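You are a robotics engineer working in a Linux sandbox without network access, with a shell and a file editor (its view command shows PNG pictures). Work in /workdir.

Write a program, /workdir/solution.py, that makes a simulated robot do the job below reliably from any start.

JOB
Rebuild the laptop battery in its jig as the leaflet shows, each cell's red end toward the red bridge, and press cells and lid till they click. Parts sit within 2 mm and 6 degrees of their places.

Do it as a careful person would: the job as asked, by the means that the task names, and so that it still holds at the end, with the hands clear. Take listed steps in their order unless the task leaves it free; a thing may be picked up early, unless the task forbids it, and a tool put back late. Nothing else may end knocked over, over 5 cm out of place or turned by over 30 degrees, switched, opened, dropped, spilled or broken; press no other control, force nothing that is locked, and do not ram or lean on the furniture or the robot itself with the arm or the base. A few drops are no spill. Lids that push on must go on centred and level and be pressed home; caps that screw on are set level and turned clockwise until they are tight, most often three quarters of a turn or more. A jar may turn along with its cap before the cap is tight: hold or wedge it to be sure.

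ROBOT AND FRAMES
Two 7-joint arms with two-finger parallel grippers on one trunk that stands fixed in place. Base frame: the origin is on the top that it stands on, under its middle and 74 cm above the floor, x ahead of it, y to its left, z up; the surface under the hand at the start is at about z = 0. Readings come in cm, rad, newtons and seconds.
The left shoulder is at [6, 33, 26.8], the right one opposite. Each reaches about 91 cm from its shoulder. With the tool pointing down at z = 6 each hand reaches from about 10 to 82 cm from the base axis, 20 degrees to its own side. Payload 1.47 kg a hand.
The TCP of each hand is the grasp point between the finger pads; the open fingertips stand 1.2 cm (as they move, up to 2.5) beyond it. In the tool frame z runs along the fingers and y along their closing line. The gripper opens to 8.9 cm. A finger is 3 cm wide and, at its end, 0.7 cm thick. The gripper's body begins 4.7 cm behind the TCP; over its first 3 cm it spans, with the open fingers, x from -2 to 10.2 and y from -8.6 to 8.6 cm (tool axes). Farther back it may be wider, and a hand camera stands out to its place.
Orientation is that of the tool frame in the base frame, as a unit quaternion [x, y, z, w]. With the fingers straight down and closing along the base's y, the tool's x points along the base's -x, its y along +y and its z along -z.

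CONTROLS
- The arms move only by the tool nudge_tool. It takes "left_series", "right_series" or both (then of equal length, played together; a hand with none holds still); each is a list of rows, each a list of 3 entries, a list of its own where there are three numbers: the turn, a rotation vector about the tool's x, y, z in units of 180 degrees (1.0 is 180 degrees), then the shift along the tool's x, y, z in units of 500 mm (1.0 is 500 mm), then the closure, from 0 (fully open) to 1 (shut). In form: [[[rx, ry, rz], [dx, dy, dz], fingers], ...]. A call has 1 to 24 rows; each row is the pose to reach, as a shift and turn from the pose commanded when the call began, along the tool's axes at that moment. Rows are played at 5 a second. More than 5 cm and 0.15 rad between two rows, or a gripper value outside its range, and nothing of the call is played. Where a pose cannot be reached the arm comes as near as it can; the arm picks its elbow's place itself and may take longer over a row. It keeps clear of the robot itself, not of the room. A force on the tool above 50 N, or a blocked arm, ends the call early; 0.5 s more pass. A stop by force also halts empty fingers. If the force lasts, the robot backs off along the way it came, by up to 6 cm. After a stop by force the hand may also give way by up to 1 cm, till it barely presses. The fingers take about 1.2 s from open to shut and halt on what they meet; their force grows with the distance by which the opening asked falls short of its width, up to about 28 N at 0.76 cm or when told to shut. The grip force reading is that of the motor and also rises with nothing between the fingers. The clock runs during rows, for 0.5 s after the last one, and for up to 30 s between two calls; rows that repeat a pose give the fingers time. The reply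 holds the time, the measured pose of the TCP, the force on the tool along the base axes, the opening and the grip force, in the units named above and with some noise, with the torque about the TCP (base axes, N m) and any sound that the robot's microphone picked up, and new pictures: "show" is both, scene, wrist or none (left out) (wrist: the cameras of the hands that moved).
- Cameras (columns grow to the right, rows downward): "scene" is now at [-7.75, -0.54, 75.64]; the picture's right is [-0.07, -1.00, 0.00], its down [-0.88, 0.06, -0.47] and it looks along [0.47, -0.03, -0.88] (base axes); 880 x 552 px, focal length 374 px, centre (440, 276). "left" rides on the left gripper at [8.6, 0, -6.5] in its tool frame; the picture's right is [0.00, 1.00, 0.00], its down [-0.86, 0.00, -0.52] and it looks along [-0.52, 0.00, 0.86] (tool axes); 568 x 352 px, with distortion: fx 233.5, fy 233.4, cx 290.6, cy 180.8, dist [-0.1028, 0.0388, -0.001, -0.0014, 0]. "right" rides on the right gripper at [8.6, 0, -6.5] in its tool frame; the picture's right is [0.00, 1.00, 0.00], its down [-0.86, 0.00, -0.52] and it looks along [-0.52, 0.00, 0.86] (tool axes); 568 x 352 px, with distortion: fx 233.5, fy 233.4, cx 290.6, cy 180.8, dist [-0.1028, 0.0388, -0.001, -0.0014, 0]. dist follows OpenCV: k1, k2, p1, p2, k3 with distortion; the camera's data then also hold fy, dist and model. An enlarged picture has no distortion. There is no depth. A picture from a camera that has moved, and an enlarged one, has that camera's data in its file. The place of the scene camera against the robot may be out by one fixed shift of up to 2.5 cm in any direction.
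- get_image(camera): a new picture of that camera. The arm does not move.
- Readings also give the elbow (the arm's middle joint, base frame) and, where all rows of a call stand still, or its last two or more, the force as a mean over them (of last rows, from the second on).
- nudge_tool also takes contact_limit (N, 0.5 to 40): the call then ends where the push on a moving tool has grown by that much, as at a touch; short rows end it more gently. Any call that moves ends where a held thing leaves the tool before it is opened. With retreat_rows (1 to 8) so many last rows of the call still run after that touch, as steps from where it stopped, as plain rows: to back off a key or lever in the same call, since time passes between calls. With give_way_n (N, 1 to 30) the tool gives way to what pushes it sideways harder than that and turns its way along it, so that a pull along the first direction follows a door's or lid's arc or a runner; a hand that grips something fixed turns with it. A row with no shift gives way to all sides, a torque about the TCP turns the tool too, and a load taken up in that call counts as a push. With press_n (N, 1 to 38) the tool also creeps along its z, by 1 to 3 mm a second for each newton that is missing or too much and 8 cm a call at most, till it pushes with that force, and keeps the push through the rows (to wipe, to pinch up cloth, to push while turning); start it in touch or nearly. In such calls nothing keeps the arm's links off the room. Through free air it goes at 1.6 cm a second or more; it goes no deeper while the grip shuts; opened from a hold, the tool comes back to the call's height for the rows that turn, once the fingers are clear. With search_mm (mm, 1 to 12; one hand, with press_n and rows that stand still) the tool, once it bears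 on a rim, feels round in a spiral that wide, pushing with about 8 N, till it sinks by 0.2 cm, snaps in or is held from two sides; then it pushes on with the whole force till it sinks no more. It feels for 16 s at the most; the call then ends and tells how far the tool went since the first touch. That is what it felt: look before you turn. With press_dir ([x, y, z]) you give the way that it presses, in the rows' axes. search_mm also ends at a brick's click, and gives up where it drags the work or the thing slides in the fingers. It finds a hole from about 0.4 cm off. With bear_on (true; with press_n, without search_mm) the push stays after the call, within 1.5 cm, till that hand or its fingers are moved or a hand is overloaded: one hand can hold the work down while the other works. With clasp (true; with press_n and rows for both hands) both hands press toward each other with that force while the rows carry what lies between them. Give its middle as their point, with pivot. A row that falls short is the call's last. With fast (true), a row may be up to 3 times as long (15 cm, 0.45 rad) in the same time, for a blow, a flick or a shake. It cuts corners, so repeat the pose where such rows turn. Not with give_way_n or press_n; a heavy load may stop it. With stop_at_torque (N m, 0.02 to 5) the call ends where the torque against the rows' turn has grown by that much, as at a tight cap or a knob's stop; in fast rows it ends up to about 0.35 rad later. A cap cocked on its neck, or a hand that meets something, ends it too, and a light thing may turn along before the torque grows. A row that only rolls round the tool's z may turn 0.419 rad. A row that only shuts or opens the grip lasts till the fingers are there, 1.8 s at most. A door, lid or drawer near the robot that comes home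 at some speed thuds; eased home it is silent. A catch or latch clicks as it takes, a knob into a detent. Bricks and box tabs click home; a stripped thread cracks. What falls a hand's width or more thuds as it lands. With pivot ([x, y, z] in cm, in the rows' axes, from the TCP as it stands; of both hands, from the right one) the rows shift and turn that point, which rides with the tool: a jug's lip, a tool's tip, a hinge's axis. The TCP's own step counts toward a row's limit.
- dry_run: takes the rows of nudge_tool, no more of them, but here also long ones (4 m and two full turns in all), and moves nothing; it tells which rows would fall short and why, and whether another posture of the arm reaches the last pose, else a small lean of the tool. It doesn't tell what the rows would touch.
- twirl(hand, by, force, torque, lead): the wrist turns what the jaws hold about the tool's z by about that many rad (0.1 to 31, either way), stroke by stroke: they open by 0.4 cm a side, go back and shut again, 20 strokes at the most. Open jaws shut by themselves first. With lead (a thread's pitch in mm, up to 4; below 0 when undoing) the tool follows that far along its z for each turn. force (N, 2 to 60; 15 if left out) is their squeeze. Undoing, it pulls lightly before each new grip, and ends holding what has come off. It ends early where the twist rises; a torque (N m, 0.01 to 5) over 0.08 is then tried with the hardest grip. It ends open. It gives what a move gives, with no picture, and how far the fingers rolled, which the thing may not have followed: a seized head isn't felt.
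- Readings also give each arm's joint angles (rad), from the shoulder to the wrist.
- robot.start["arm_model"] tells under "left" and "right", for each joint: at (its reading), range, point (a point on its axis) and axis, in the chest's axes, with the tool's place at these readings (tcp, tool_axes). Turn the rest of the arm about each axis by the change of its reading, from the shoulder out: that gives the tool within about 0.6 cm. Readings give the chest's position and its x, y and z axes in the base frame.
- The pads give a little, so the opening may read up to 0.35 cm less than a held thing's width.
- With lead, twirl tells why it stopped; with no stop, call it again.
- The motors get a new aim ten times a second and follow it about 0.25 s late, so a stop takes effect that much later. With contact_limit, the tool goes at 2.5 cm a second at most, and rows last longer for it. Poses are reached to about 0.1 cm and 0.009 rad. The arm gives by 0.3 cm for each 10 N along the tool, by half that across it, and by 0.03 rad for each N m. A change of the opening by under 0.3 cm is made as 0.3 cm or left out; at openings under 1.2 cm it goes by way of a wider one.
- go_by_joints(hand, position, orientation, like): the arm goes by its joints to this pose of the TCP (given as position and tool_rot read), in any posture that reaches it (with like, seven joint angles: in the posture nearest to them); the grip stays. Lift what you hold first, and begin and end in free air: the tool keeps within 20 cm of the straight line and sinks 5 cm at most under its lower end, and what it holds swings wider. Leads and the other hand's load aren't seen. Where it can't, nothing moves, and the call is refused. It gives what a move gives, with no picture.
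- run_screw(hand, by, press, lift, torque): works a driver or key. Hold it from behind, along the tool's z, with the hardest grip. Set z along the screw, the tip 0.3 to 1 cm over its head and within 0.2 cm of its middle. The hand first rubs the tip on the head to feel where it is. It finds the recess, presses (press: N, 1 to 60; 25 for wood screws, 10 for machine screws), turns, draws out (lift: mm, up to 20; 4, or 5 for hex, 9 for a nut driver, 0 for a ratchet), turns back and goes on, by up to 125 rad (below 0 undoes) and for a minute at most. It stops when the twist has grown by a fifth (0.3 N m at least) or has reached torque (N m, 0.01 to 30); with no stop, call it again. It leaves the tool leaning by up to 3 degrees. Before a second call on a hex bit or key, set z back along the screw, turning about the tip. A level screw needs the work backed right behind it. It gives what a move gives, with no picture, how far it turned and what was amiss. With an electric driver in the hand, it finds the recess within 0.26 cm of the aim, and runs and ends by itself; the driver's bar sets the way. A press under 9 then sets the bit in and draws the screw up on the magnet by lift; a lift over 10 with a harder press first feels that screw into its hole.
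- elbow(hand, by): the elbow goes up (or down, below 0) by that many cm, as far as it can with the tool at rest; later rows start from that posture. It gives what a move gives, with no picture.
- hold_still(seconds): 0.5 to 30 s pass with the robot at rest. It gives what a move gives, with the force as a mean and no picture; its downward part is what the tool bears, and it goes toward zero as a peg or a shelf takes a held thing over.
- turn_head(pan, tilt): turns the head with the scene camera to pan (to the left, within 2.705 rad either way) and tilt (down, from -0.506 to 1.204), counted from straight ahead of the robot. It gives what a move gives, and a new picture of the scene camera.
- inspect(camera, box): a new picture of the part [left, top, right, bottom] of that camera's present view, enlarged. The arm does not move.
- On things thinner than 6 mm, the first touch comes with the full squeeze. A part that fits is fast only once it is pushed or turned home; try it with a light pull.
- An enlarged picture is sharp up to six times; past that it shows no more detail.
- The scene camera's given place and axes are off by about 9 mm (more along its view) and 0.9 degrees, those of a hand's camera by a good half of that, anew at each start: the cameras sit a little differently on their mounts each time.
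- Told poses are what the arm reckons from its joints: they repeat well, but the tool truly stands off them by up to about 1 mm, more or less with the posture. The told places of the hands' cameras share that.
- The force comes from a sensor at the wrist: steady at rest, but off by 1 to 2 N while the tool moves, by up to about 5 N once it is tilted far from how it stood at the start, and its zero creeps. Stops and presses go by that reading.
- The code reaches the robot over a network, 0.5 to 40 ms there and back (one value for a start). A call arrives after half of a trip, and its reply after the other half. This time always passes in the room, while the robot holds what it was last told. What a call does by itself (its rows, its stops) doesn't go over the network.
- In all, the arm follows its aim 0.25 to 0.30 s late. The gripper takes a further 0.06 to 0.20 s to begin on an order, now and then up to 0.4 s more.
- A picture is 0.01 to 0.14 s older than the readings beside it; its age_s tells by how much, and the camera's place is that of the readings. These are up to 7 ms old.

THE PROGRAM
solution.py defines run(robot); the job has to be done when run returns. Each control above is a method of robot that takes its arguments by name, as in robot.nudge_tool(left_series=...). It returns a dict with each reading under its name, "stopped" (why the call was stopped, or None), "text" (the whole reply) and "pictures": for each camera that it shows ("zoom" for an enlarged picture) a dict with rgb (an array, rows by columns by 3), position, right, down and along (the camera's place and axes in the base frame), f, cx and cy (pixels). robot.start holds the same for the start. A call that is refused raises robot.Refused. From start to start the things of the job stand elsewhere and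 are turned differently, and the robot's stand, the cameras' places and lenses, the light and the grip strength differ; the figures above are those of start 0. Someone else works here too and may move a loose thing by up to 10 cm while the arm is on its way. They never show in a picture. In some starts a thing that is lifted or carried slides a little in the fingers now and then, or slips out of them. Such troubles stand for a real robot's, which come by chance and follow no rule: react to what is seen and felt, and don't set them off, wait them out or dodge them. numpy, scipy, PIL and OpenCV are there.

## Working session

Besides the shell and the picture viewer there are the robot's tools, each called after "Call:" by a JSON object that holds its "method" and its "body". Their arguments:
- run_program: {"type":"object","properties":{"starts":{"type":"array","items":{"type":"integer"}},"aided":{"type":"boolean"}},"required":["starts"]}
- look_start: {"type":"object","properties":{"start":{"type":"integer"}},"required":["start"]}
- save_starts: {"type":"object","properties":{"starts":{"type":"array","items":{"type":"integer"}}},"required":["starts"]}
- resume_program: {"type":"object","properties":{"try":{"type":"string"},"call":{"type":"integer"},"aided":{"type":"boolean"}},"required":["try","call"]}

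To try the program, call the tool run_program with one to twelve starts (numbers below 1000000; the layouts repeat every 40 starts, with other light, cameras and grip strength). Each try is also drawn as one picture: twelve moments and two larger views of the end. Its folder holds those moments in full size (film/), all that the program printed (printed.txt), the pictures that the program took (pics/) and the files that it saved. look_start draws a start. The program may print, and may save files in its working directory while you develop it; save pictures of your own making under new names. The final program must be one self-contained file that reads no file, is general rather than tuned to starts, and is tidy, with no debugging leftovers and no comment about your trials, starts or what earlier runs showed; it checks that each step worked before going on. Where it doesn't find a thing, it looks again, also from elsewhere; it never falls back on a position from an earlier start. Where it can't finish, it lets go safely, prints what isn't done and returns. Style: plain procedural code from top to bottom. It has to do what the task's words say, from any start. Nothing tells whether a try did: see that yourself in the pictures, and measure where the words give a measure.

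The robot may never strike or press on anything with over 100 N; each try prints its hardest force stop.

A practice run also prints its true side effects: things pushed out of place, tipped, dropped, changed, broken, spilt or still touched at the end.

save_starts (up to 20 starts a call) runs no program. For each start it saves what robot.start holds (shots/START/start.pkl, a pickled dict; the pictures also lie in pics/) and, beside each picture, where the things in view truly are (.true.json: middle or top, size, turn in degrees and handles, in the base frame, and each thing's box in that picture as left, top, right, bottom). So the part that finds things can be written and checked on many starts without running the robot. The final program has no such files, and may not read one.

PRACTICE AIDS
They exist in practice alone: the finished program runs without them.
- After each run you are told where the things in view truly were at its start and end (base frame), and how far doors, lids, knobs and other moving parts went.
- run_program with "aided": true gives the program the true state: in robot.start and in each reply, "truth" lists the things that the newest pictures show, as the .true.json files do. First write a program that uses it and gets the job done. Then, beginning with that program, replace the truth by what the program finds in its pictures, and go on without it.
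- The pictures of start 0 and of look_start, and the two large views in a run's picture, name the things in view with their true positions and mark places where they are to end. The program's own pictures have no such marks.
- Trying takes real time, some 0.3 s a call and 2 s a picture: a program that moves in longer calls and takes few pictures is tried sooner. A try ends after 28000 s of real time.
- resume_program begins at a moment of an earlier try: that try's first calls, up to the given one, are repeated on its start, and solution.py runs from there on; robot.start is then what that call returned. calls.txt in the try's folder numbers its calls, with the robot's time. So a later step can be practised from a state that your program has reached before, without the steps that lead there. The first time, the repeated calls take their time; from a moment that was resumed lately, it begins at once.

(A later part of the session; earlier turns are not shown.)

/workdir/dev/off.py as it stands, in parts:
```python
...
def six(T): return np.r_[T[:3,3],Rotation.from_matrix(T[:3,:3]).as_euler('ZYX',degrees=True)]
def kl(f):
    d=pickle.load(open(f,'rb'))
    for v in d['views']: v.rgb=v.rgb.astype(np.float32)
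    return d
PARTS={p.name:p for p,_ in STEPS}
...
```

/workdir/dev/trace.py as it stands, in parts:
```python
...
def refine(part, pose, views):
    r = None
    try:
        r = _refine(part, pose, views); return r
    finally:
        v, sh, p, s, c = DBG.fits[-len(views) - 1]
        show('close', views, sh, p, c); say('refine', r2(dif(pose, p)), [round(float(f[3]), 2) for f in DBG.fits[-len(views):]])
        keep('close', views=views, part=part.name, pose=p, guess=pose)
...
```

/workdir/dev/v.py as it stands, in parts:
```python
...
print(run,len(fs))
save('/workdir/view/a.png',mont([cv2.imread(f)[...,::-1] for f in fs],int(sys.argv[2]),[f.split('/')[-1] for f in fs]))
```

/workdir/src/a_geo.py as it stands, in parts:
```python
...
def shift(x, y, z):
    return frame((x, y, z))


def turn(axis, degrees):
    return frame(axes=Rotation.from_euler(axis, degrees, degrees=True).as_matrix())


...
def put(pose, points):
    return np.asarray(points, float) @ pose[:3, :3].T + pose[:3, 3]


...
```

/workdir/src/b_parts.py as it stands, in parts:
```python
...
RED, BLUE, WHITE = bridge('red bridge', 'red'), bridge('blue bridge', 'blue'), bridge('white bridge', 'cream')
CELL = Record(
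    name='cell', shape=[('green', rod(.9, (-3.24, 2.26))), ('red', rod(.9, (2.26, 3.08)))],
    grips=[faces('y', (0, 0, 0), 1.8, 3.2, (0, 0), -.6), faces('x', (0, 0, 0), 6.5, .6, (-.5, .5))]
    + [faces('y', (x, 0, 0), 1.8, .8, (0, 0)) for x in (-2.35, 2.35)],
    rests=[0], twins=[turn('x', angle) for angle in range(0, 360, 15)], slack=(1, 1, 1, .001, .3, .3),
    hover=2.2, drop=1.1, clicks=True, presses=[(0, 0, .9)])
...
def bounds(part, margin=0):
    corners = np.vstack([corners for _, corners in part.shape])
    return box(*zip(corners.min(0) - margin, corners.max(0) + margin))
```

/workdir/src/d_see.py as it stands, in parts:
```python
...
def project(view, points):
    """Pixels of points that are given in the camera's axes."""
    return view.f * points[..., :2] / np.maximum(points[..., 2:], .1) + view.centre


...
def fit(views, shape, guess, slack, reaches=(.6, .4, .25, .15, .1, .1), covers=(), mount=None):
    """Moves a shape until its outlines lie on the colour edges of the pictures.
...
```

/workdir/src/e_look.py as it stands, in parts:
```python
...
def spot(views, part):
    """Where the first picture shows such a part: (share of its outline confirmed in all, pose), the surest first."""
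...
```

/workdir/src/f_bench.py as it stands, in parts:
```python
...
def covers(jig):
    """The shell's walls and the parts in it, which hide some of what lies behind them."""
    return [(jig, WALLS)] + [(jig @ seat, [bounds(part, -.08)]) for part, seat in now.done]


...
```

```bash
cd /workdir && cat src/h_seat.py; cat dev/debug.py dev/trace.py dev/b.sh dev/build.sh dev/off.py dev/sub.py
```

```text
# ---------------------------------------------------------------- putting in

def watch(hand, seat, part):
    """Brings a hand's camera to where it sees a seat from the end of the jig."""
    swing = 30 if part in (CELL, LID) else 0
    choices = [(aim(hand, put(now.jig @ seat, (0, 0, 1)), distance, SIDE[hand] * (270 - swing - extra), lean), extra / 10 + abs(lean + 25) / 5)
               for distance, lean, extra in product((44,), (-25, -15), (0, 15, 30))]
    grip(hand, OPEN)
    rise(hand)
    travel(hand, choices[easiest(hand, choices)[0]][0])


def look_from_both(hand, part, seat):
    """Pictures of a seat from the working hand and from the other, brought into agreement on the jig's marks."""
    reach = 15 if part in (CELL, LID) else 9
    area = put(now.jig, box(np.clip(seat[0, 3] + np.array([-reach, reach]), -14, 14), (-4.2, 4.2), (1.5, 5)))
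    views = [look(hand, area), look(OTHER[hand], area)]
    views[1].covers += views[0].covers
    in_the_way = covers(now.jig) + [(tool(hand) @ now.holding.held if now.holding else now.jig @ seat, [bounds(part, .1)])]
    jigs = [fit([view], JIG.shape, level(now.jig), (.3, .3, .1, .004, .004, .02), covers=in_the_way) for view in views]
    if max(share for _, share in jigs) < .3:
        raise Trouble('the jig is not where it was')
    now.jig = jigs[0][0]
    views[1].pose = now.jig @ inv(jigs[1][0]) @ views[1].pose
    return views


def sight_held(seat):
    """Measures how the part sits in the fingers, where it may have slid or turned."""
    part, held = now.holding.part, now.holding.held
    views = look_from_both(now.holding.hand, part, seat)
    shape = [(colour, put(held, corners)) for colour, corners in part.shape if colour != 'grey']
    middle = shift(*held[:3, 3])
    shape = [(colour, put(inv(middle), corners)) for colour, corners in shape]
    best, enough = (0, None), .55
    for x, z, angle in sorted(product((0, -.8, .8), (0, .7), (0, -12, 12)), key=lambda trial: np.count_nonzero(trial)):
        guess = views[0].tool @ shift(x, 0, z) @ middle @ turn('y', angle)
        pose, share = fit(views, shape, guess, (1, .2, 1, .02, .3, .02))
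        if share > best[0] + .03:
            best = share, pose
        if best[0] > enough:
            break
    if best[0] < .3:
        raise Trouble(f'the {part.name} cannot be made out in the fingers')
    now.holding.held = inv(views[0].tool) @ best[1] @ inv(middle) @ held


def insert(seat):
    """Lowers the held part into its seat and lets it go there."""
    hand, part = now.holding.hand, now.holding.part
    watch(OTHER[hand], seat, part)
    twin, cost = seat_pose(hand, part, now.holding.held, seat)
    if cost == np.inf:
        raise Trouble(f'the {part.name} cannot be put in as it is held')

    def over_seat(height, x=0, y=0):
        return shift(0, 0, height) @ now.jig @ shift(x, y, 0) @ seat @ twin @ inv(now.holding.held)

    rise(hand)
    carry(travel, over_seat(7))
    carry(move, over_seat(part.hover + .3), contact_limit=4)
    for x, y in ((0, 0), (0, 0), (0, .08), (0, -.08), (.08, 0), (-.08, 0), (0, .15), (0, -.15)):
        sight_held(seat)
        if norm(between(tool(hand), over_seat(part.hover + .3)) * (1, 1, .5, 10, 10, 10)) > .7:
            carry(move, over_seat(part.hover + .3), contact_limit=4)
            sight_held(seat)
        carry(move, over_seat(part.hover - .2, x, y))
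        carry(move, over_seat(-.2, x, y), stride=.12, contact_limit=5)
        if put(inv(now.jig @ seat) @ tool(hand) @ now.holding.held, (0, 0, 0))[2] < part.drop:
            let_go()
            move(hand, now.aimed[hand] @ shift(0, 0, -5.5))
            return
        carry(move, over_seat(part.hover + .3))
    raise Trouble(f'the {part.name} does not go in')


def misfit(hand, part, seat):
    """How a part lies off its seat: its largest distance along the jig's axes and its tilt in degrees."""
    views = look_from_both(hand, part, seat)
    shape = [piece for piece in part.shape if piece[0] != 'grey']
    pose, share = fit(views, shape, now.jig @ seat, np.array(part.slack) / 2, covers=covers(now.jig))
    step = between(now.jig @ seat, pose)
    return (step[:3], np.degrees(norm(step[3:]))) if share > .35 else (np.full(3, np.inf), np.inf)


def press(hand, part, seat):
    """Pushes the part home with the shut fingertips, no harder than its click needs."""
    grip(hand, .05)
    attitude = min((turn('z', yaw) @ DOWN for yaw in ((0, 180) if part in (CELL, LID) else (90, 270))),
                   key=lambda attitude: norm(between(tool(hand), now.jig @ attitude)[3:]))
    for place in part.presses:
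        pose = now.jig @ seat @ shift(*place) @ attitude @ shift(0, 0, -tip(0))
        clicks = now.clicks
        move(hand, shift(0, 0, 2.5) @ pose)
        move(hand, shift(0, 0, -.5) @ pose, stride=.25, contact_limit=3)
        for force in (8, 15, 22, 29, 36) if part.clicks else (8,):
            move(hand, now.aimed[hand], rest=4, press_n=force)
            if now.clicks > clicks:
                break
        move(hand, shift(0, 0, 2.5) @ pose)
    move(hand, shift(0, 0, 5) @ pose)


def fit_part(part, seat):
    """One step of the leaflet, with its checks."""
    pick_up(part)
    while part is CELL and not now.holding.faces.final:
        put_down()
        pick_up(part)
    if not now.holding.faces.final:
        hand_over()
    hand, clicks = now.holding.hand, now.clicks
    insert(seat)
    off, tilt = misfit(hand, part, seat)
    if abs(off[:2]).max() > .3 or off[2] > .8 or tilt > 5:
        now.places[part.name].insert(0, put(now.jig @ seat, (0, 0, 0)))
        raise Trouble(f'the {part.name} lies askew')
    if part.clicks or off[2] > .15:
        press(hand, part, seat)
        off, tilt = misfit(hand, part, seat)
    if abs(off).max() > .25 or part.clicks and now.clicks == clicks:
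        now.places[part.name].insert(0, put(now.jig @ seat, (0, 0, 0)))
        raise Trouble(f'the {part.name} is not home')


def run(robot):
    begin(robot)
    try:
        get_bearings()
        work()
    except Trouble as trouble:
        print('Giving up:', trouble)


def work():
    for part, seat in STEPS[len(now.done):]:
        for attempt in range(6):
            try:
                fit_part(part, seat)
                break
            except Trouble as trouble:
                print(f'{trouble}; trying again')
                if now.holding:
                    put_down()
        else:
            raise Trouble(f'the {part.name} could not be fitted')
        now.done.append((part, seat))
    for hand in SIDE:
        park(hand)

# ================= development wrapper (not in the final program) =================
import pickle, time, traceback, os, json
np.set_printoptions(precision=3, suppress=True, linewidth=170)
DBG = Record(n=0, fits=[], log=open('calls.log', 'w'))
def six(T): return np.r_[T[:3,3],Rotation.from_matrix(T[:3,:3]).as_euler('ZYX',degrees=True)]
def dif(A, B): d = between(A, B); return np.r_[d[:3], np.degrees(d[3:])]
_call = call
def call(control, **a):
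    DBG.n += 1
    try: r = _call(control, **a)
    except Exception as e:
        DBG.n -= 1; print(f'#{DBG.n} {control} REFUSED {e}', joints(a.get('hand','left')), np.array(a.get('like',0))); raise
    DBG.log.write(f'#{DBG.n} {control} { {k: (v if "series" not in k else np.r_[v[-1][0], np.array(v[-1][1]) * 50, v[-1][2]]) for k, v in a.items()} }\n{r["text"]}\n'); DBG.log.flush()
    return r
def checkpoint(name):
    pickle.dump((DBG.n, {k: v for k, v in vars(now).items() if k not in ('robot', 'readings')}), open(f'cp_{name}.pkl', 'wb'))
    print(f'== checkpoint {name} at call {DBG.n}')
def restore(robot, path):
    DBG.n, d = pickle.load(open(path, 'rb')); vars(now).update(d); now.robot, now.readings = robot, dict(robot.start); now.done = STEPS[:len(now.done)]
def draw(view,shape,pose,covers=(),reach=.1,gain=1.3,im=None):
    if im is None: im=(255*(np.clip(view.rgb,0,255)/255)**(1/gain)).astype(np.uint8)
    P,N,ok=edges(view,shape,pose,reach,list(covers)+view.covers)
    m=(P*N).sum(1)
    for p,o,e,z in zip(project(view,P),ok,m,P[:,2]):
        c=(255,0,255) if not o else (0,255,255) if abs(e)<max(.06,1.2*z/view.f) else (255,255,0)
        cv2.circle(im,tuple((p*16).astype(int)),18,c,-1,cv2.LINE_AA,4)
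    return im
def show(tag, views, shape, pose, covers=()):
    for k, v in enumerate(views):
        cv2.imwrite(f'fit_{DBG.n:04d}_{tag}_{k}.jpg', draw(v, shape, pose, covers)[..., ::-1])
def keep(tag, **d):
    d = {k: ([Record(**{**vars(x), 'rgb': x.rgb.astype(np.uint8)}) for x in v] if k == 'views' else v) for k, v in d.items()}
    pickle.dump(d, open(f'keep_{DBG.n:04d}_{tag}.pkl', 'wb'))

LIMIT, MAXT, DBG.troubles = 1300, 7, 0

def wrap(name, after=None, before=None):
    f = globals()[name]
    def g(*a, **k):
        if before: before(*a, **k)
        t = time.process_time()
        r = f(*a, **k)
        if after: after(r, *a, **k)
        if time.process_time() - t > 8 and name not in ('fit_part', 'get_bearings', 'pick_up', 'insert'): say(name, 'cpu', round(time.process_time() - t, 1))
        return r
    globals()[name] = g
def say(*a): print(f'#{DBG.n} t={now.readings.get("clock", 0):.0f}', *a)
def r2(x): return np.round(x, 2)
_fit = fit
def fit(views, shape, guess, slack, *a, **k):
    r = _fit(views, shape, guess, slack, *a, **k)
    DBG.fits.append((views, shape, r[0], r[1], k.get('covers', a[1] if len(a) > 1 else ()))); del DBG.fits[:-40]
    return r
def showlast(tag, i=-1):
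    v, sh, p, s, c = DBG.fits[i]; show(tag, v, sh, p, c); return round(float(s), 2)
_call2 = call
def call(control, **a):
    if DBG.n > LIMIT: raise SystemExit('call limit')
    r = _call2(control, **a)
    for line in r['text'].splitlines():
        if line.startswith('heard'): say(line)
    if r.get('stopped') and not (a.get('contact_limit') and 'left the tool' not in r['stopped']): say('STOP', control, r['stopped'][:150])
    return r
_Trouble = Trouble
class Trouble(_Trouble):
    def __init__(self, m): super().__init__(m); say('TROUBLE', m); DBG.troubles += 1; DBG.troubles > MAXT and (_ for _ in ()).throw(SystemExit('too many troubles'))
wrap('measure_room', lambda r, *a: say('room', r2([now.wall, now.back, *now.leaflet])))
wrap('calibrate', lambda r, hand: say('cal', hand, r2(six(now.jig)), r2(dif(now.lens[hand].mount, now.mount[hand])), showlast('cal'), r2(now.lens[hand].balance)))
wrap('get_bearings', lambda r: checkpoint('0'))
wrap('survey', lambda r, parts: say('survey', ' '.join(k + ':' + ''.join('(%.0f,%.0f)' % tuple(p[:2]) for p in v) for k, v in now.places.items())))
def _spot(r, views, part):
    if views[0].covers:
        im = None
        for s, p in r: im = draw(views[0], part.shape, p, im=im)
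        if im is None: im = np.clip(views[0].rgb, 0, 255).astype(np.uint8)
        cv2.imwrite(f'fit_{DBG.n:04d}_spot.jpg', im[..., ::-1]); say('spot', part.name, [round(float(s), 2) for s, p in r])
        keep('spot', views=views, part=part.name, r=r)
wrap('spot', _spot)
wrap('find', lambda r, part: say('found', part.name, r[0], r2(six(r[1]))))
wrap('choose_hold', lambda h, hand, part, pose, *a: say('hold', f'cost {h.cost:.1f} final {h.faces.final} width {h.faces.width} lean {lean_of(h.target):.0f} bite {r2(bite(h.faces, h.held))} held', r2(six(h.held))))
_refine = refine
def refine(part, pose, views):
    r = None
    try:
        r = _refine(part, pose, views); return r
    finally:
        v, sh, p, s, c = DBG.fits[-len(views) - 1]
        show('close', views, sh, p, c); say('refine', r2(dif(pose, p)), [round(float(f[3]), 2) for f in DBG.fits[-len(views):]])
        keep('close', views=views, part=part.name, pose=p, guess=pose)
wrap('reach_in', lambda r, hand, pose, hold: say('reach', r, r2(dif(hold.held, inv(tool(hand)) @ pose @ hold.twin))))
wrap('grasp', lambda r, hand, *a: say('grasp gap', gap(hand)))
def _both(views, hand, part, seat):
    DBG.views = views
    say('  jig', r2(six(now.jig)), [round(float(f[3]), 2) for f in DBG.fits[-2:]], r2(dif(now.jig, DBG.fits[-1][2])))
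    for i in (-2, -1): showlast(f'jig{i + 2}', i)
wrap('look_from_both', _both)
def _sight0(seat): DBG.held = now.holding.held.copy(); DBG.fits.append(None)
def _sight(r, seat):
    h = now.holding; pose = DBG.views[0].tool @ h.held
    show('held', DBG.views, [p for p in h.part.shape if p[0] != 'grey'], pose)
    fs = DBG.fits[max(i for i, f in enumerate(DBG.fits) if f is None) + 3:]
    say('  held moved', r2(dif(frame(DBG.held[:3, 3]), frame(h.held[:3, 3]) @ frame(axes=h.held[:3, :3] @ DBG.held[:3, :3].T))), [round(float(f[3]), 2) for f in fs])
    keep('held', views=DBG.views, part=h.part.name, held0=DBG.held, held=h.held, jig=now.jig, seat=seat)
wrap('sight_held', _sight, _sight0)
def _mis(r, hand, part, seat):
    say('  misfit', r2(r[0]), r2(r[1]), showlast('mis')); keep('mis', views=DBG.views, part=part.name, jig=now.jig, seat=seat)
wrap('misfit', _mis)
wrap('let_go', None, lambda: say('  let go at', r2(six(inv(now.jig) @ tool(now.holding.hand) @ now.holding.held)), now.readings[now.holding.hand + '_contact_force']))
wrap('press', None, lambda *a: say('  press'))
wrap('hand_over', None, lambda *a: say('hand over'))
wrap('put_down', None, lambda *a: say('put down'))
wrap('fit_part', None, lambda part, seat: (checkpoint(f'{len(now.done)}_{DBG.n}'), say('STEP', len(now.done), part.name)))
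_run = run
def run(robot):
    try:
        if RESUME:
            restore(robot, RESUME); work()
        else: _run(robot)
    except BaseException: traceback.print_exc(file=__import__('sys').stdout)
    say('END')
#!/bin/bash
# b.sh [checkpoint]: traced build
cd /workdir; cat src/*.py dev/debug.py dev/trace.py > solution.py; echo "RESUME='$1'" >> solution.py; python3 -m py_compile solution.py && python3 -m pyflakes solution.py 2>/dev/null | grep -v redefinition | head
#!/bin/bash
# build.sh [experiment file]
cd /workdir; cat src/*.py > solution.py
if [ -n "$1" ]; then cat dev/debug.py "$@" >> solution.py; fi
python3 -m py_compile solution.py
"""offline helpers"""
import sys,glob,json,pickle,time
sys.path.insert(0,'/workdir/dev')
for f in sorted(glob.glob('/workdir/src/*.py')): exec(compile(open(f).read(),f,'exec'))
from mont import mont,save
np.set_printoptions(precision=3, suppress=True, linewidth=170)
MOUNT0=frame((8.63,0,-6.48),np.array([[0,1,0],[-.8561,0,-.5168],[-.5168,0,.8561]]).T)
def mkview(d,rgb):
    pose=frame(d['position'],Rotation.from_matrix(np.array([d['right'],d['down'],d['along']]).T).as_matrix())
    return Record(rgb=rgb.astype(np.float32),pose=pose,tool=pose@inv(MOUNT0),f=d['f'],centre=np.array([d['cx'],d['cy']])-.5,covers=[])
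def load(f): return mkview(json.load(open(f.replace('.png','.json'))),cv2.imread(f)[...,::-1])
def draw(view,shape,pose,covers=(),reach=.1,gain=1.3,up=1,im=None):
    if im is None: im=cv2.resize((255*(np.clip(view.rgb,0,255)/255)**(1/gain)).astype(np.uint8),None,fx=up,fy=up,interpolation=cv2.INTER_CUBIC)
    P,N,ok=edges(view,shape,pose,reach,list(covers)+view.covers)
    m=(P*N).sum(1)
    for p,o,e,z in zip(project(view,P),ok,m,P[:,2]):
        c=(255,0,255) if not o else (0,255,255) if abs(e)<max(.06,1.2*z/view.f) else (255,255,0)
        cv2.circle(im,tuple((((p+.5)*up-.5)*16).astype(int)),20,c,-1,cv2.LINE_AA,4)
    return im
def six(T): return np.r_[T[:3,3],Rotation.from_matrix(T[:3,:3]).as_euler('ZYX',degrees=True)]
def kl(f):
    d=pickle.load(open(f,'rb'))
    for v in d['views']: v.rgb=v.rgb.astype(np.float32)
    return d
PARTS={p.name:p for p,_ in STEPS}
def cp(f,q=None):
    vars(now).update(pickle.load(open(f,'rb'))[1]); now.done=STEPS[:len(now.done)]
    now.readings={h+'_joint angles':[0,-.72,0,2.44,0,1.41,1.5*SIDE[h]] for h in SIDE}
    now.readings.update({h+'_finger_gap':8.9 for h in SIDE})
def sub(p, pairs):
    s=open(p).read()
    for a,b in pairs:
        if isinstance(a,tuple):
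            i=s.index(a[0]); j=s.index(a[1],i) if a[1] else len(s); s=s[:i]+b+s[j:]
        else:
            assert a in s,(p,a); s=s.replace(a,b)
    open(p,'w').write(s)
```

View /workdir/start0/pics/000_scene.png

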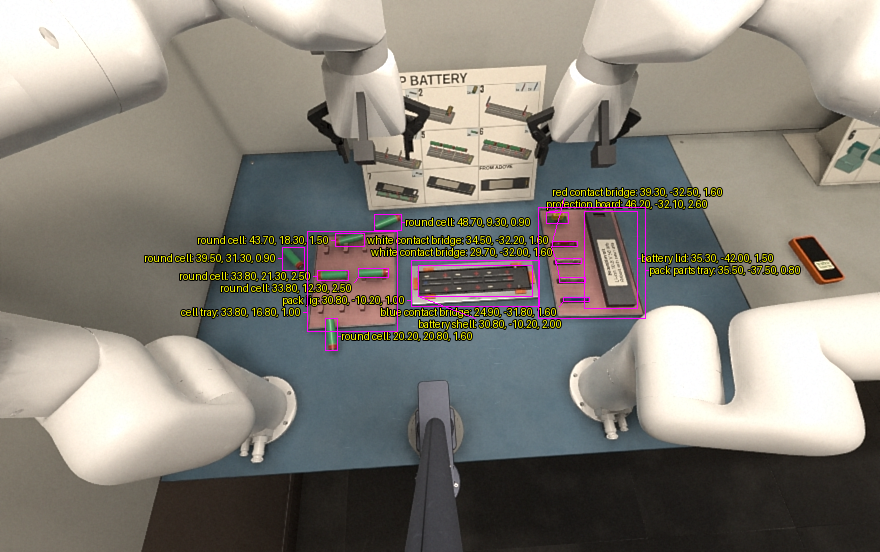

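```bash
cd /workdir && ls runs | tail -40; cat dev/x5.py; cat dev/t13.py; cat runs/016_start0/printed.txt | cut -c1-220 | head -30; cat runs/016_start5/printed.txt | cut -c1-220| head -60
```

```text
003_start3
004_start3
005_start3
006_start3
007_start32
008_start4
009_start4
010_start4
011_start4
012_start4
013_start4
014_start4
015_start19
015_start2
015_start4
016_start0
016_start14
016_start15
016_start16
016_start20
016_start22
016_start24
016_start31
016_start35
016_start5
016_start8
016_start9
def run(robot):
    begin(robot)
    T = robot.start['truth']; T = T['things'] if isinstance(T, dict) else T
    get_bearings(); checkpoint('0')
    keep('survey', views=[look('scene', box(xs, ys, [0])) for xs in ((2, 36), (27, 62)) for ys in ((-56, 4), (-4, 56))], truth=T)
    names = {'protection board': BOARD, 'red contact bridge': RED, 'blue contact bridge': BLUE, 'white contact bridge': WHITE, 'battery lid': LID, 'round cell': CELL}
    for name, part in names.items():
        for t in [t for t in T if t['name'] == name][:3 if part is CELL else 1]:
            try:
                place = np.r_[np.array(t['centre'][:2]) + np.random.uniform(-1, 1, 2), 1.5]; pose = shift(*t['centre']) @ turn('z', t['yaw'])
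                distance, margin = (30, 14) if part is LID else (23, 6)
                hand = hand_for(place); make_way(hand, place); overlook(hand, place, distance)
                views = [look(hand, place + box((-margin, margin), (-margin, margin), [0]))]
                axis = 0 if part in (CELL, LID) else 1
                overlook(hand, place, distance, unit(pose[:2, axis][::-1] * (1, -1)))
                views.append(look(hand, put(pose, bounds(part, 2))))
                ch = [(pose @ turn('z', 90 * axis + f) @ DOWN @ shift(0, 0, -8.8), 0) for f in (0, 180)]
                grip(hand, opening_for(part.grips[0])); travel(hand, ch[easiest(hand, ch)[0]][0])
                views.append(look(hand, put(pose, bounds(part, 1))))
                keep('data', views=views, part=part.name, truth=t, hand=hand)
            except Trouble as e: print(name, e)
exec(open('/workdir/dev/off.py').read())
cp('runs/013_start4/cp_2_106.pkl')
blank=Record(rgb=np.full((50,50,3),100,np.float32),pose=shift(0,0,60)@DOWN,f=100,centre=np.array([25,25]))
for s in range(40):
    st=pickle.load(open(f'shots/{s}/start.pkl','rb')); p=st['pictures']['scene']; v=mkview(p,cv2.GaussianBlur(p['rgb'].astype(np.float32),(0,0),.7))
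    w=v.rgb[(v.rgb[...,1]>150)&(v.rgb.max(2)<245)]; v.rgb*=np.median(w[:,1:2]/w,0); measure_room(v,0)
    T=json.load(open(f'shots/{s}/pics/000_scene.true.json'))['things']
    c=[t for t in T if t['name']=='battery shell'][0]['centre']
    mid=(now.leaflet[2]-20); now.wall,now.back,now.leaflet=c[1]+59.5,c[0]+44,(c[0]+22,mid-21,mid+21)
    out=[]
    for t in T:
        part={'round cell':CELL,'blue contact bridge':BLUE,'red contact bridge':RED,'battery lid':LID}.get(t['name'])
        if not part: continue
        yaw=[v for k,v in t.items() if 'turn' in k or 'yaw' in k][0]
        pose=shift(*t['centre'])@turn('z',yaw); place=np.r_[pose[:2,3],1.5]
        hand=hand_for(place)
        got=[]
        rise=lambda h:0; travel=lambda h,p:got.append(best_posture(h,p,8.9)[1])
        length = pose[:2, np.ptp(bounds(part), axis=0).argmax()]
        overlook(hand,place,30 if part is LID else 23); overlook(hand,place,30 if part is LID else 23,unit(length[::-1]*(1,-1)))
        try: h=choose_hold(hand,part,pose,blank,[]); r=f'{h.cost:.0f}/{lean_of(h.target):.0f}/{h.faces.final}'; bad=h.cost>5.5
        except Trouble: r='NONE'; bad=True
        if bad or max(got)>5: out.append(f'{part.name}({place[0]:.0f},{place[1]:.0f},{yaw:.0f}) {hand} {r} look {np.round(got,1)}')
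    print(s,' | '.join(out),flush=True)
Traceback (most recent call last):
  File "solution.py", line 1151, in run
    get_bearings(); checkpoint('0')
    ~~~~~~~~~~~~^^
  File "solution.py", line 655, in get_bearings
    calibrate(hand)
    ~~~~~~~~~^^^^^^
  File "solution.py", line 631, in calibrate
    travel(hand, aim(hand, put(now.jig, (along, 0, 1.6)), distance, yaw * SIDE[hand]))
    ~~~~~~^^^^^^^^^^^^^^^^^^^^^^^^^^^^^^^^^^^^^^^^^^^^^^^^^^^^^^^^^^^^^^^^^^^^^^^^^^^^
  File "solution.py", line 306, in travel
    raise Trouble(f'the {hand} arm has no clear way')
<run_path>.Trouble: the left arm has no clear way
== checkpoint 0 at call 28
blue contact bridge the left arm has no clear way
```

```bash
cd /workdir && for s in 0 5 9 15 20 35 8 31 14 16 22 24; do echo "--- $s"; grep -v "^ " runs/016_start$s/printed.txt | cut -c1-260; done; cat dev/lg.py; python3 dev/lg.py 016_start0 left 0 20 j
```

```text
--- 0
Traceback (most recent call last):
<run_path>.Trouble: the left arm has no clear way
--- 5
== checkpoint 0 at call 28
blue contact bridge the left arm has no clear way
--- 9
== checkpoint 0 at call 29
round cell the right arm has no clear way
--- 15
== checkpoint 0 at call 35
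blue contact bridge the left arm has no clear way
round cell the right arm has no clear way
round cell the right arm has no clear way
--- 20
== checkpoint 0 at call 29
blue contact bridge the left arm has no clear way
round cell the left arm has no clear way
--- 35
== checkpoint 0 at call 28
#86 go_by_joints REFUSED it found no way there; nothing moved [ 0.017 -0.422  0.068  2.82   0.045  0.742  0.099] [ 0.765  0.429  0.424  1.969  0.171  0.306 -0.61 ]
round cell the right arm has no clear way
round cell the right arm has no clear way
--- 8
== checkpoint 0 at call 35
blue contact bridge the left arm has no clear way
--- 31
== checkpoint 0 at call 32
blue contact bridge the left arm has no clear way
round cell the right arm has no clear way
round cell the right arm has no clear way
--- 14
== checkpoint 0 at call 28
blue contact bridge the left arm has no clear way
round cell the right arm has no clear way
--- 16
Traceback (most recent call last):
<run_path>.Trouble: the left arm has no clear way
--- 22
Traceback (most recent call last):
<run_path>.Trouble: the left arm has no clear way
--- 24
Traceback (most recent call last):
<run_path>.Trouble: the left arm has no clear way
import sys,re,glob
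run=sorted(glob.glob('/workdir/runs/*'))[-1] if sys.argv[1]=='-' else glob.glob('/workdir/runs/'+sys.argv[1]+'*')[0]
hand=sys.argv[2]; a,b=int(sys.argv[3]),int(sys.argv[4])
for blk in re.split(r'(?m)^#',open(run+'/calls.log').read())[1:]:
    n=int(blk.split()[0])
    if a<=n<=b:
        L=blk.splitlines(); print('#'+re.sub(r'(\.\d\d)\d+',r'\1',L[0])[:230])
        out=[l.split(': ',1)[1] if l.startswith(hand+'_') else l for l in L[1:] if (l.startswith(hand+'_') and not any(k in l for k in ('elbow','mean','grip_f')) and ('joint' not in l or len(sys.argv)>5) and ('tool_rot' not in l or len(sys.argv)>5)) or not re.match(r'left|right|chest|head pan|clock|[\d.]+ times',l)]
        if out: print('     ',' '.join(out)[:420])
#1 inspect {'camera': 'scene', 'box': [50, 65, 770, 517]}
#2 go_by_joints {'hand': 'left', 'position': [33.24, -1.80, 47.38], 'like': [0.63, -0.07, 0.25, 1.41, 0.02, 1.72, -2.44], 'orientation': [0.09, 0.99, -0.02, 0.02]}
      [33.18, -1.87, 47.43] [0.096, 0.995, -0.025, 0.023] [0.0, -0.1, -0.3] [0.01, 0.0, 0.0] 8.87 [0.641, -0.07, 0.25, 1.414, 0.021, 1.728, -2.442]
#3 go_by_joints {'hand': 'left', 'position': [33.24, -1.80, 47.38], 'like': [0.63, -0.07, 0.25, 1.41, 0.02, 1.72, -1.66], 'orientation': [-0.28, 0.95, -0.03, 0.01]}
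      [33.2, -1.83, 47.4] [-0.287, 0.957, -0.032, 0.013] [-0.4, 0.4, 0.5] [-0.04, -0.05, 0.0] 8.87 [0.611, -0.073, 0.276, 1.419, 0.021, 1.723, -1.669]
#4 go_by_joints {'hand': 'left', 'position': [37.27, 15.48, 40.31], 'like': [0.19, -0.41, 0.23, 1.93, 0.08, 1.57, -1.66], 'orientation': [-0.50, 0.86, -0.01, 0.01]}
      [37.28, 15.52, 40.26] [-0.501, 0.865, -0.009, 0.012] [0.0, 0.0, 0.0] [0.01, -0.01, -0.01] 8.87 [0.204, -0.408, 0.23, 1.932, 0.084, 1.58, -1.67]
#5 go_by_joints {'hand': 'left', 'position': [32.99, 31.0, 30.0], 'like': [-0.24, -0.75, 0.22, 2.44, 0.15, 1.43, -1.66], 'orientation': [-0.70, 0.70, 5.46e-17, 4.32e-17]}
      [32.98, 31.01, 30.0] [-0.706, 0.708, -0.001, 0.0] [0.1, 0.1, 0.1] [-0.01, 0.01, 0.0] 8.87 [-0.223, -0.749, 0.209, 2.447, 0.145, 1.433, -1.662]
#6 go_by_joints {'hand': 'right', 'position': [35.19, -28.67, 32.20], 'like': [0.70, -0.73, -0.39, 2.34, -0.24, 1.45, -1.94], 'orientation': [0.37, 0.92, 0.01, 0.00]}
      [33.0, 31.0, 30.0] [-0.706, 0.708, -0.001, 0.0] [0.3, 0.0, 0.0] [0.0, 0.03, 0.0] 8.87 [-0.223, -0.749, 0.209, 2.447, 0.145, 1.433, -1.662]
#7 go_by_joints {'hand': 'right', 'position': [33.00, -31.0, 29.99], 'like': [0.10, -0.72, -0.02, 2.44, -0.01, 1.41, -1.48], 'orientation': [0.70, 0.70, -1.36e-16, -3.18e-17]}
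      [33.0, 31.01, 30.0] [-0.706, 0.708, -0.001, 0.0] [0.2, 0.1, 0.1] [-0.01, 0.03, 0.0] 8.87 [-0.223, -0.749, 0.209, 2.447, 0.145, 1.433, -1.662]
#8 inspect {'camera': 'scene', 'box': [280, 197, 603, 400]}
```

```bash
cd /workdir && cat dev/mont.py dev/v.py; cat > dev/t14.py <<'E'
exec(open('/workdir/dev/off.py').read())
ims=[]
for s in (5,9,15):
  for f in sorted(glob.glob(f'runs/016_start{s}/keep_*_data.pkl')):
    d=kl(f)
    if 'bridge' not in d['part'] or (d['part'][0]=='r' and s==15) or (d['part'][0]=='w' and s==9): continue
    t=d['truth']; pose=shift(*t['centre'])@turn('z',t['yaw'])
    for v in d['views']:
        px=project(v,put(inv(v.pose)@pose,bounds(RED,.6))); c=px.mean(0); h=np.ptp(px,axis=0).max()/2
        M=np.array([[160/h,0,160-c[0]*160/h],[0,160/h,120-c[1]*160/h]])
        ims.append(cv2.warpAffine((255*(np.clip(v.rgb,0,255)/255)**(1/1.2)).astype(np.uint8),M,(320,240),flags=cv2.INTER_CUBIC))
print(t)
rows=[np.hstack(ims[i:i+3]) for i in range(0,len(ims),3)]
cv2.imwrite('view/a.png',np.vstack(rows)[...,::-1])
E
python3 dev/t14.py
```

```text
import sys,pickle,numpy as np,cv2
def mont(ims,cols,labels=None):
    h=max(i.shape[0] for i in ims); w=max(i.shape[1] for i in ims)
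    rows=(len(ims)+cols-1)//cols
    M=np.zeros((rows*h,cols*w,3),np.uint8)
    for k,i in enumerate(ims):
        if i.ndim==2: i=cv2.cvtColor(i,cv2.COLOR_GRAY2RGB)
        i=i.copy()
        if labels: cv2.putText(i,str(labels[k]),(3,14),cv2.FONT_HERSHEY_SIMPLEX,0.5,(255,255,0),1,cv2.LINE_AA)
        M[k//cols*h:k//cols*h+i.shape[0],k%cols*w:k%cols*w+i.shape[1]]=i
    return M
def save(p,rgb): cv2.imwrite(p,cv2.cvtColor(np.ascontiguousarray(rgb),cv2.COLOR_RGB2BGR) if rgb.ndim==3 else rgb)
import sys,glob
sys.path.insert(0,'/workdir/dev')
from mont import *
# v.py run cols pattern... (pattern may end with @a:b)
run=sorted(glob.glob('/workdir/runs/*'))[-1] if sys.argv[1]=='-' else glob.glob('/workdir/runs/'+sys.argv[1]+'*')[0]
fs=[]
for p in sys.argv[3:]:
    p,_,sl=p.partition('@'); f=sorted(glob.glob(run+'/'+p))
    fs+=eval('f['+(sl or ':')+']')
print(run,len(fs))
save('/workdir/view/a.png',mont([cv2.imread(f)[...,::-1] for f in fs],int(sys.argv[2]),[f.split('/')[-1] for f in fs]))
{'name': 'white contact bridge', 'centre': [29.8, -27.0, 1.6], 'size': [0.4, 5.3, 1.8], 'yaw': 0.0, 'tilt': 0, 'foot_top_z': [0.7, 2.6]}
```

View /workdir/view/a.png

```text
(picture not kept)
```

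```bash
cd /workdir && cp -r src src_v1 && cat > dev/t15.py <<'E'
exec(open('/workdir/dev/off.py').read())
only=sys.argv[1] if len(sys.argv)>1 else ''
def upgrade(v):
    if v.covers and isinstance(v.covers[0],tuple) and 'solid' in globals(): v.covers=[solid(put(p,b),.04) for p,bs in v.covers for b in bs]
ims=[]
for name in PARTS:
  if only not in name: continue
  part=PARTS[name]
  for f in sorted(glob.glob('runs/016_start*/keep_*_data.pkl')):
    d=kl(f)
    if d['part']!=name: continue
    for v in d['views']: upgrade(v)
    t=d['truth']; c=np.array(t['centre']); V=d['views']
    r=spot(V[:1],part)
    if not r: print(f[9:27],name,'NONE'); continue
    s,p=min(r,key=lambda x:norm(x[1][:2,3]-c[:2]))
    out=f'{f[14:16]:2} {f[-13:-9]} {name[:5]:5} z{c[2]:.1f} t{t["tilt"]:2.0f} spot {s:.2f} n{len(r)}'
    for n in (2,3):
        try:
            p=refine(part,p,V[:n]); e=six(p); yaw=(e[3]-t['yaw']+90)%180-90
            tilt=(e[4],) if part is CELL else e[4:]
            sh=[fit([v],part.shape,p,[.03]*3+[.005]*3,[.15])[1] for v in V[:n]]
            out+=' | '+' '.join(f'{x:5.2f}' for x in e[:3]-c)+f' {yaw:4.1f} '+' '.join(f'{x:4.0f}' for x in tilt)+' '+','.join(f'{100*x:.0f}' for x in sh)
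        except Trouble: out+=' | FAIL'
    print(out,flush=True)
E
python3 dev/t15.py 2>&1 | cut -c1-150
```

```text
14 0043 board z2.6 t 0 spot 0.89 n2 | -0.05  0.02 -0.11 -0.4   -0    0 89,88 | -0.06  0.01 -0.14 -0.4   -0    0 89,88,96
15 0046 board z1.8 t 8 spot 0.88 n1 | -0.06 -0.05 -0.04 -0.4    6    3 88,82 | -0.06 -0.05 -0.04 -0.5    7    3 88,83,84
20 0041 board z2.3 t30 spot 0.88 n2 | -0.16 -0.00 -0.04 -0.1  -27    9 88,100 | -0.16 -0.01 -0.05 -0.3  -27    9 88,100,83
31 0044 board z2.6 t 0 spot 0.99 n1 |  0.04  0.02 -0.19 -0.6    0   -0 99,88 |  0.05  0.02 -0.14 -0.6   -0    0 97,88,96
35 0040 board z2.2 t18 spot 0.84 n1 | -0.01  0.06  0.02  0.5   18   -0 85,100 | -0.01  0.05  0.00  0.6   18   -0 86,100,84
5/ 0039 board z1.6 t 0 spot 0.87 n1 |  0.12  0.05 -1.77  0.5   -4  179 84,51 |  0.11  0.06 -1.81  0.1   -5 -180 82,46,77
8/ 0046 board z2.2 t28 spot 0.88 n2 | -0.05  0.06 -0.01  0.2   27   -8 88,100 | -0.05  0.06 -0.02  0.1   26   -8 88,100,84
9/ 0040 board z1.6 t 0 spot 0.99 n1 | -0.06  0.01 -0.06 -0.4    0   -0 99,88 | -0.06  0.01 -0.08 -0.4    0   -0 99,88,94
14 0052 red b z1.6 t 0 spot 0.99 n1 | -0.08 -0.01  0.13 -0.3    4   -0 96,81 | -0.08 -0.01  0.12 -0.3    4   -0 95,81,94
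15 0054 red b z1.6 t 0 spot 0.97 n1 | -0.05 -0.08 -0.16 -0.8   -3    4 84,60 | -0.07 -0.08 -0.13 -0.5   -6    5 78,65,77
20 0049 red b z1.6 t 0 spot 0.97 n1 | -0.13 -0.05  0.02 -0.2    3    0 100,74 | -0.10 -0.06  0.12 -0.1    4   -0 85,77,81
31 0052 red b z1.6 t 0 spot 1.00 n1 |  0.06 -0.11 -0.08 -0.9   -2    5 97,58 |  0.01 -0.10 -0.13 -1.2   -4    5 95,59,94
35 0048 red b z1.6 t 0 spot 0.91 n1 | -0.05 -0.01 -0.06 -0.4   -5    5 80,65 | -0.06 -0.00 -0.08 -0.6   -4    5 82,66,86
5/ 0048 red b z1.6 t 0 spot 1.00 n1 | -0.01  0.04  0.01 -0.3    4   -0 99,78 | -0.00  0.05  0.02 -0.4    4    0 99,78,97
8/ 0054 red b z1.6 t 0 spot 1.00 n1 | -0.05 -0.07 -0.36 -0.4    0   -5 92,51 | -0.02  0.04 -0.12 -1.1    0    2 99,63,81
9/ 0049 red b z1.6 t 0 spot 0.98 n1 | -0.11  0.06 -0.07 -0.1   -0    0 100,63 | -0.11  0.04 -0.03  0.1   -2    0 100,75,90
35 0062 blue  z1.6 t 0 spot 1.00 n1 | -0.03 -0.06  0.04  0.3   -0    0 100,68 | -0.02 -0.06  0.05  0.1    1    1 99,81,96
9/ 0059 blue  z1.6 t 0 spot 1.00 n1 |  0.02 -0.11 -0.00  0.1    4   -0 78,75 |  0.02 -0.10  0.03  0.1    5    0 78,75,77
14 0071 white z1.6 t 0 spot 1.00 n3 | -0.14  0.04 -0.01 -0.4    4    0 79,70 | -0.12  0.04 -0.01 -0.5    2    0 99,68,92
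15 0073 white z1.6 t 0 spot 1.00 n3 | -0.09 -0.03 -0.04 -0.2    4    0 100,65 | -0.07  0.00  0.05 -0.3    6    1 81,70,69
20 0065 white z1.6 t 0 spot 1.00 n3 | -0.02 -0.00  0.37 -0.1  -14   -0 72,73 | -0.00  0.03  0.13  0.3   -8    1 77,72,68
31 0072 white z1.6 t 0 spot 1.00 n4 | -0.21  0.01  0.17 -0.4  -19    0 71,63 | -0.15  0.00  0.11 -0.3  -12    0 71,62,64
35 0075 white z1.6 t 0 spot 1.00 n4 | -0.02 -0.04  0.08  0.3   -6    0 76,73 | -0.04 -0.03  0.03  0.3   -3    0 100,62,83
5/ 0064 white z1.6 t 0 spot 1.00 n4 |  0.12  0.04  0.27 -0.3  -13    0 68,73 |  0.12  0.04  0.26 -0.3  -13    0 68,74,50
8/ 0073 white z1.6 t 0 spot 1.00 n3 | -0.15  0.03  0.09  0.0   13    0 75,73 | -0.12  0.04  0.11 -0.0   12    1 74,74,59
9/ 0076 white z1.6 t 0 spot 1.00 n3 |  0.02 -0.07  0.14  0.2   -2    0 100,69 |  0.03 -0.07  0.12 -0.0   -2   -0 100,68,88
14 0098 cell  z1.8 t99 spot 0.80 n2 |  0.01  0.07 -0.14 -0.2    4 85,85 |  0.01  0.07 -0.12 -0.1    5 85,84,83
14 0106 cell  z1.5 t11 spot 0.89 n5 | -0.03  0.08 -0.08  0.2   -0 87,88 | -0.01  0.08 -0.09  0.2   -0 87,88,76
15 0104 cell  z0.9 t 0 spot 0.90 n3 |  0.00 -0.09  0.12 -1.6   -3 73,91 | -0.01 -0.03  0.01 -0.1    0 61,87,68
20 0088 cell  z0.9 t25 spot 0.97 n1 |  0.00 -0.04  0.01 -0.1   -1 87,88 |  0.00 -0.05  0.00 -0.2   -0 88,88,79
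20 0104 cell  z1.8 t101 spot 0.85 n2 | -0.10 -0.02  0.06  0.4    6 88,88 | -0.08 -0.01  0.01  0.5    6 87,88,85
31 0100 cell  z0.9 t155 spot 0.95 n1 | -0.04  0.08  0.04  0.2   -0 88,88 | -0.02  0.11 -0.03  0.1   -1 88,89,78
35 0104 cell  z0.9 t154 spot 0.95 n1 | -0.06  0.02 -0.02 -0.4    0 88,88 | -0.07  0.01 -0.04 -0.5   -0 88,88,83
5/ 0080 cell  z1.5 t11 spot 0.94 n2 |  0.05  0.03 -0.02  0.2    0 87,87 |  0.06  0.04 -0.06  0.4    0 87,86,86
5/ 0089 cell  z0.9 t56 spot 0.95 n3 |  0.00 -0.05 -0.00  0.1   -0 88,87 |  0.01 -0.04 -0.04  0.1   -0 88,87,86
5/ 0098 cell  z1.5 t11 spot 0.98 n1 |  0.09  0.00  0.04 -0.2    1 85,75 |  0.07 -0.00  0.02 -0.2    1 87,75,76
8/ 0090 cell  z1.5 t51 spot 0.95 n2 | -0.01 -0.05 -0.09  0.2    0 87,82 |  0.00 -0.07 -0.05  0.1    0 86,84,78
8/ 0099 cell  z2.5 t 3 spot 0.95 n3 |  0.00  0.02 -0.02 -0.2   -0 88,87 | -0.02  0.02 -0.06 -0.2    0 88,87,85
8/ 0107 cell  z1.5 t11 spot 0.90 n2 |  0.10 -0.00 -0.06 -0.5   -1 88,89 |  0.10  0.01 -0.04 -0.5   -0 88,89,86
9/ 0098 cell  z0.9 t84 spot 0.97 n2 |  0.07  0.11  0.00 -0.1   -0 88,88 |  0.05  0.09 -0.07 -0.1    0 88,88,78
9/ 0113 cell  z1.5 t101 spot 0.92 n2 | -0.04  0.06 -0.12 -0.6   -1 82,95 | -0.01  0.05 -0.03 -0.8   -1 81,94,85
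14 0080 lid   z1.5 t 0 spot 0.11 n3 | FAIL | FAIL
15 0082 lid   z1.5 t 0 spot 0.82 n6 | -4.01 -0.05 -0.05  0.1    0    0 84,76 | -4.01 -0.03 -0.04  0.0    0   -0 84,75,80
20 0074 lid   z1.5 t 0 spot 0.78 n6 | -1.51  0.01 -0.02  0.0   -0    0 79,69 | -1.60 -0.03 -0.09 -0.1   -0    0 77,68,77
31 0081 lid   z1.5 t 0 spot 0.80 n6 | -1.19  0.04 -0.10 -0.6    0   -0 79,71 | -1.16  0.05 -0.12 -0.5    0    0 79,71,77
35 0084 lid   z1.5 t 0 spot 0.79 n6 | -1.55  0.09 -0.06  0.3   -0    0 79,73 | -1.54  0.08 -0.07  0.3   -0    0 79,73,76
5/ 0073 lid   z1.5 t 0 spot 0.78 n4 | -1.57  0.12 -0.06  0.2   -0    0 76,59 | -1.55  0.11 -0.06  0.1    0    1 77,58,77
8/ 0082 lid   z1.5 t 0 spot 0.83 n5 | -3.98  0.01 -0.09  0.1    0    0 82,74 | -3.97  0.01 -0.07  0.1    0    0 82,74,79
9/ 0089 lid   z1.5 t 0 spot 0.12 n6 | FAIL | FAIL
```

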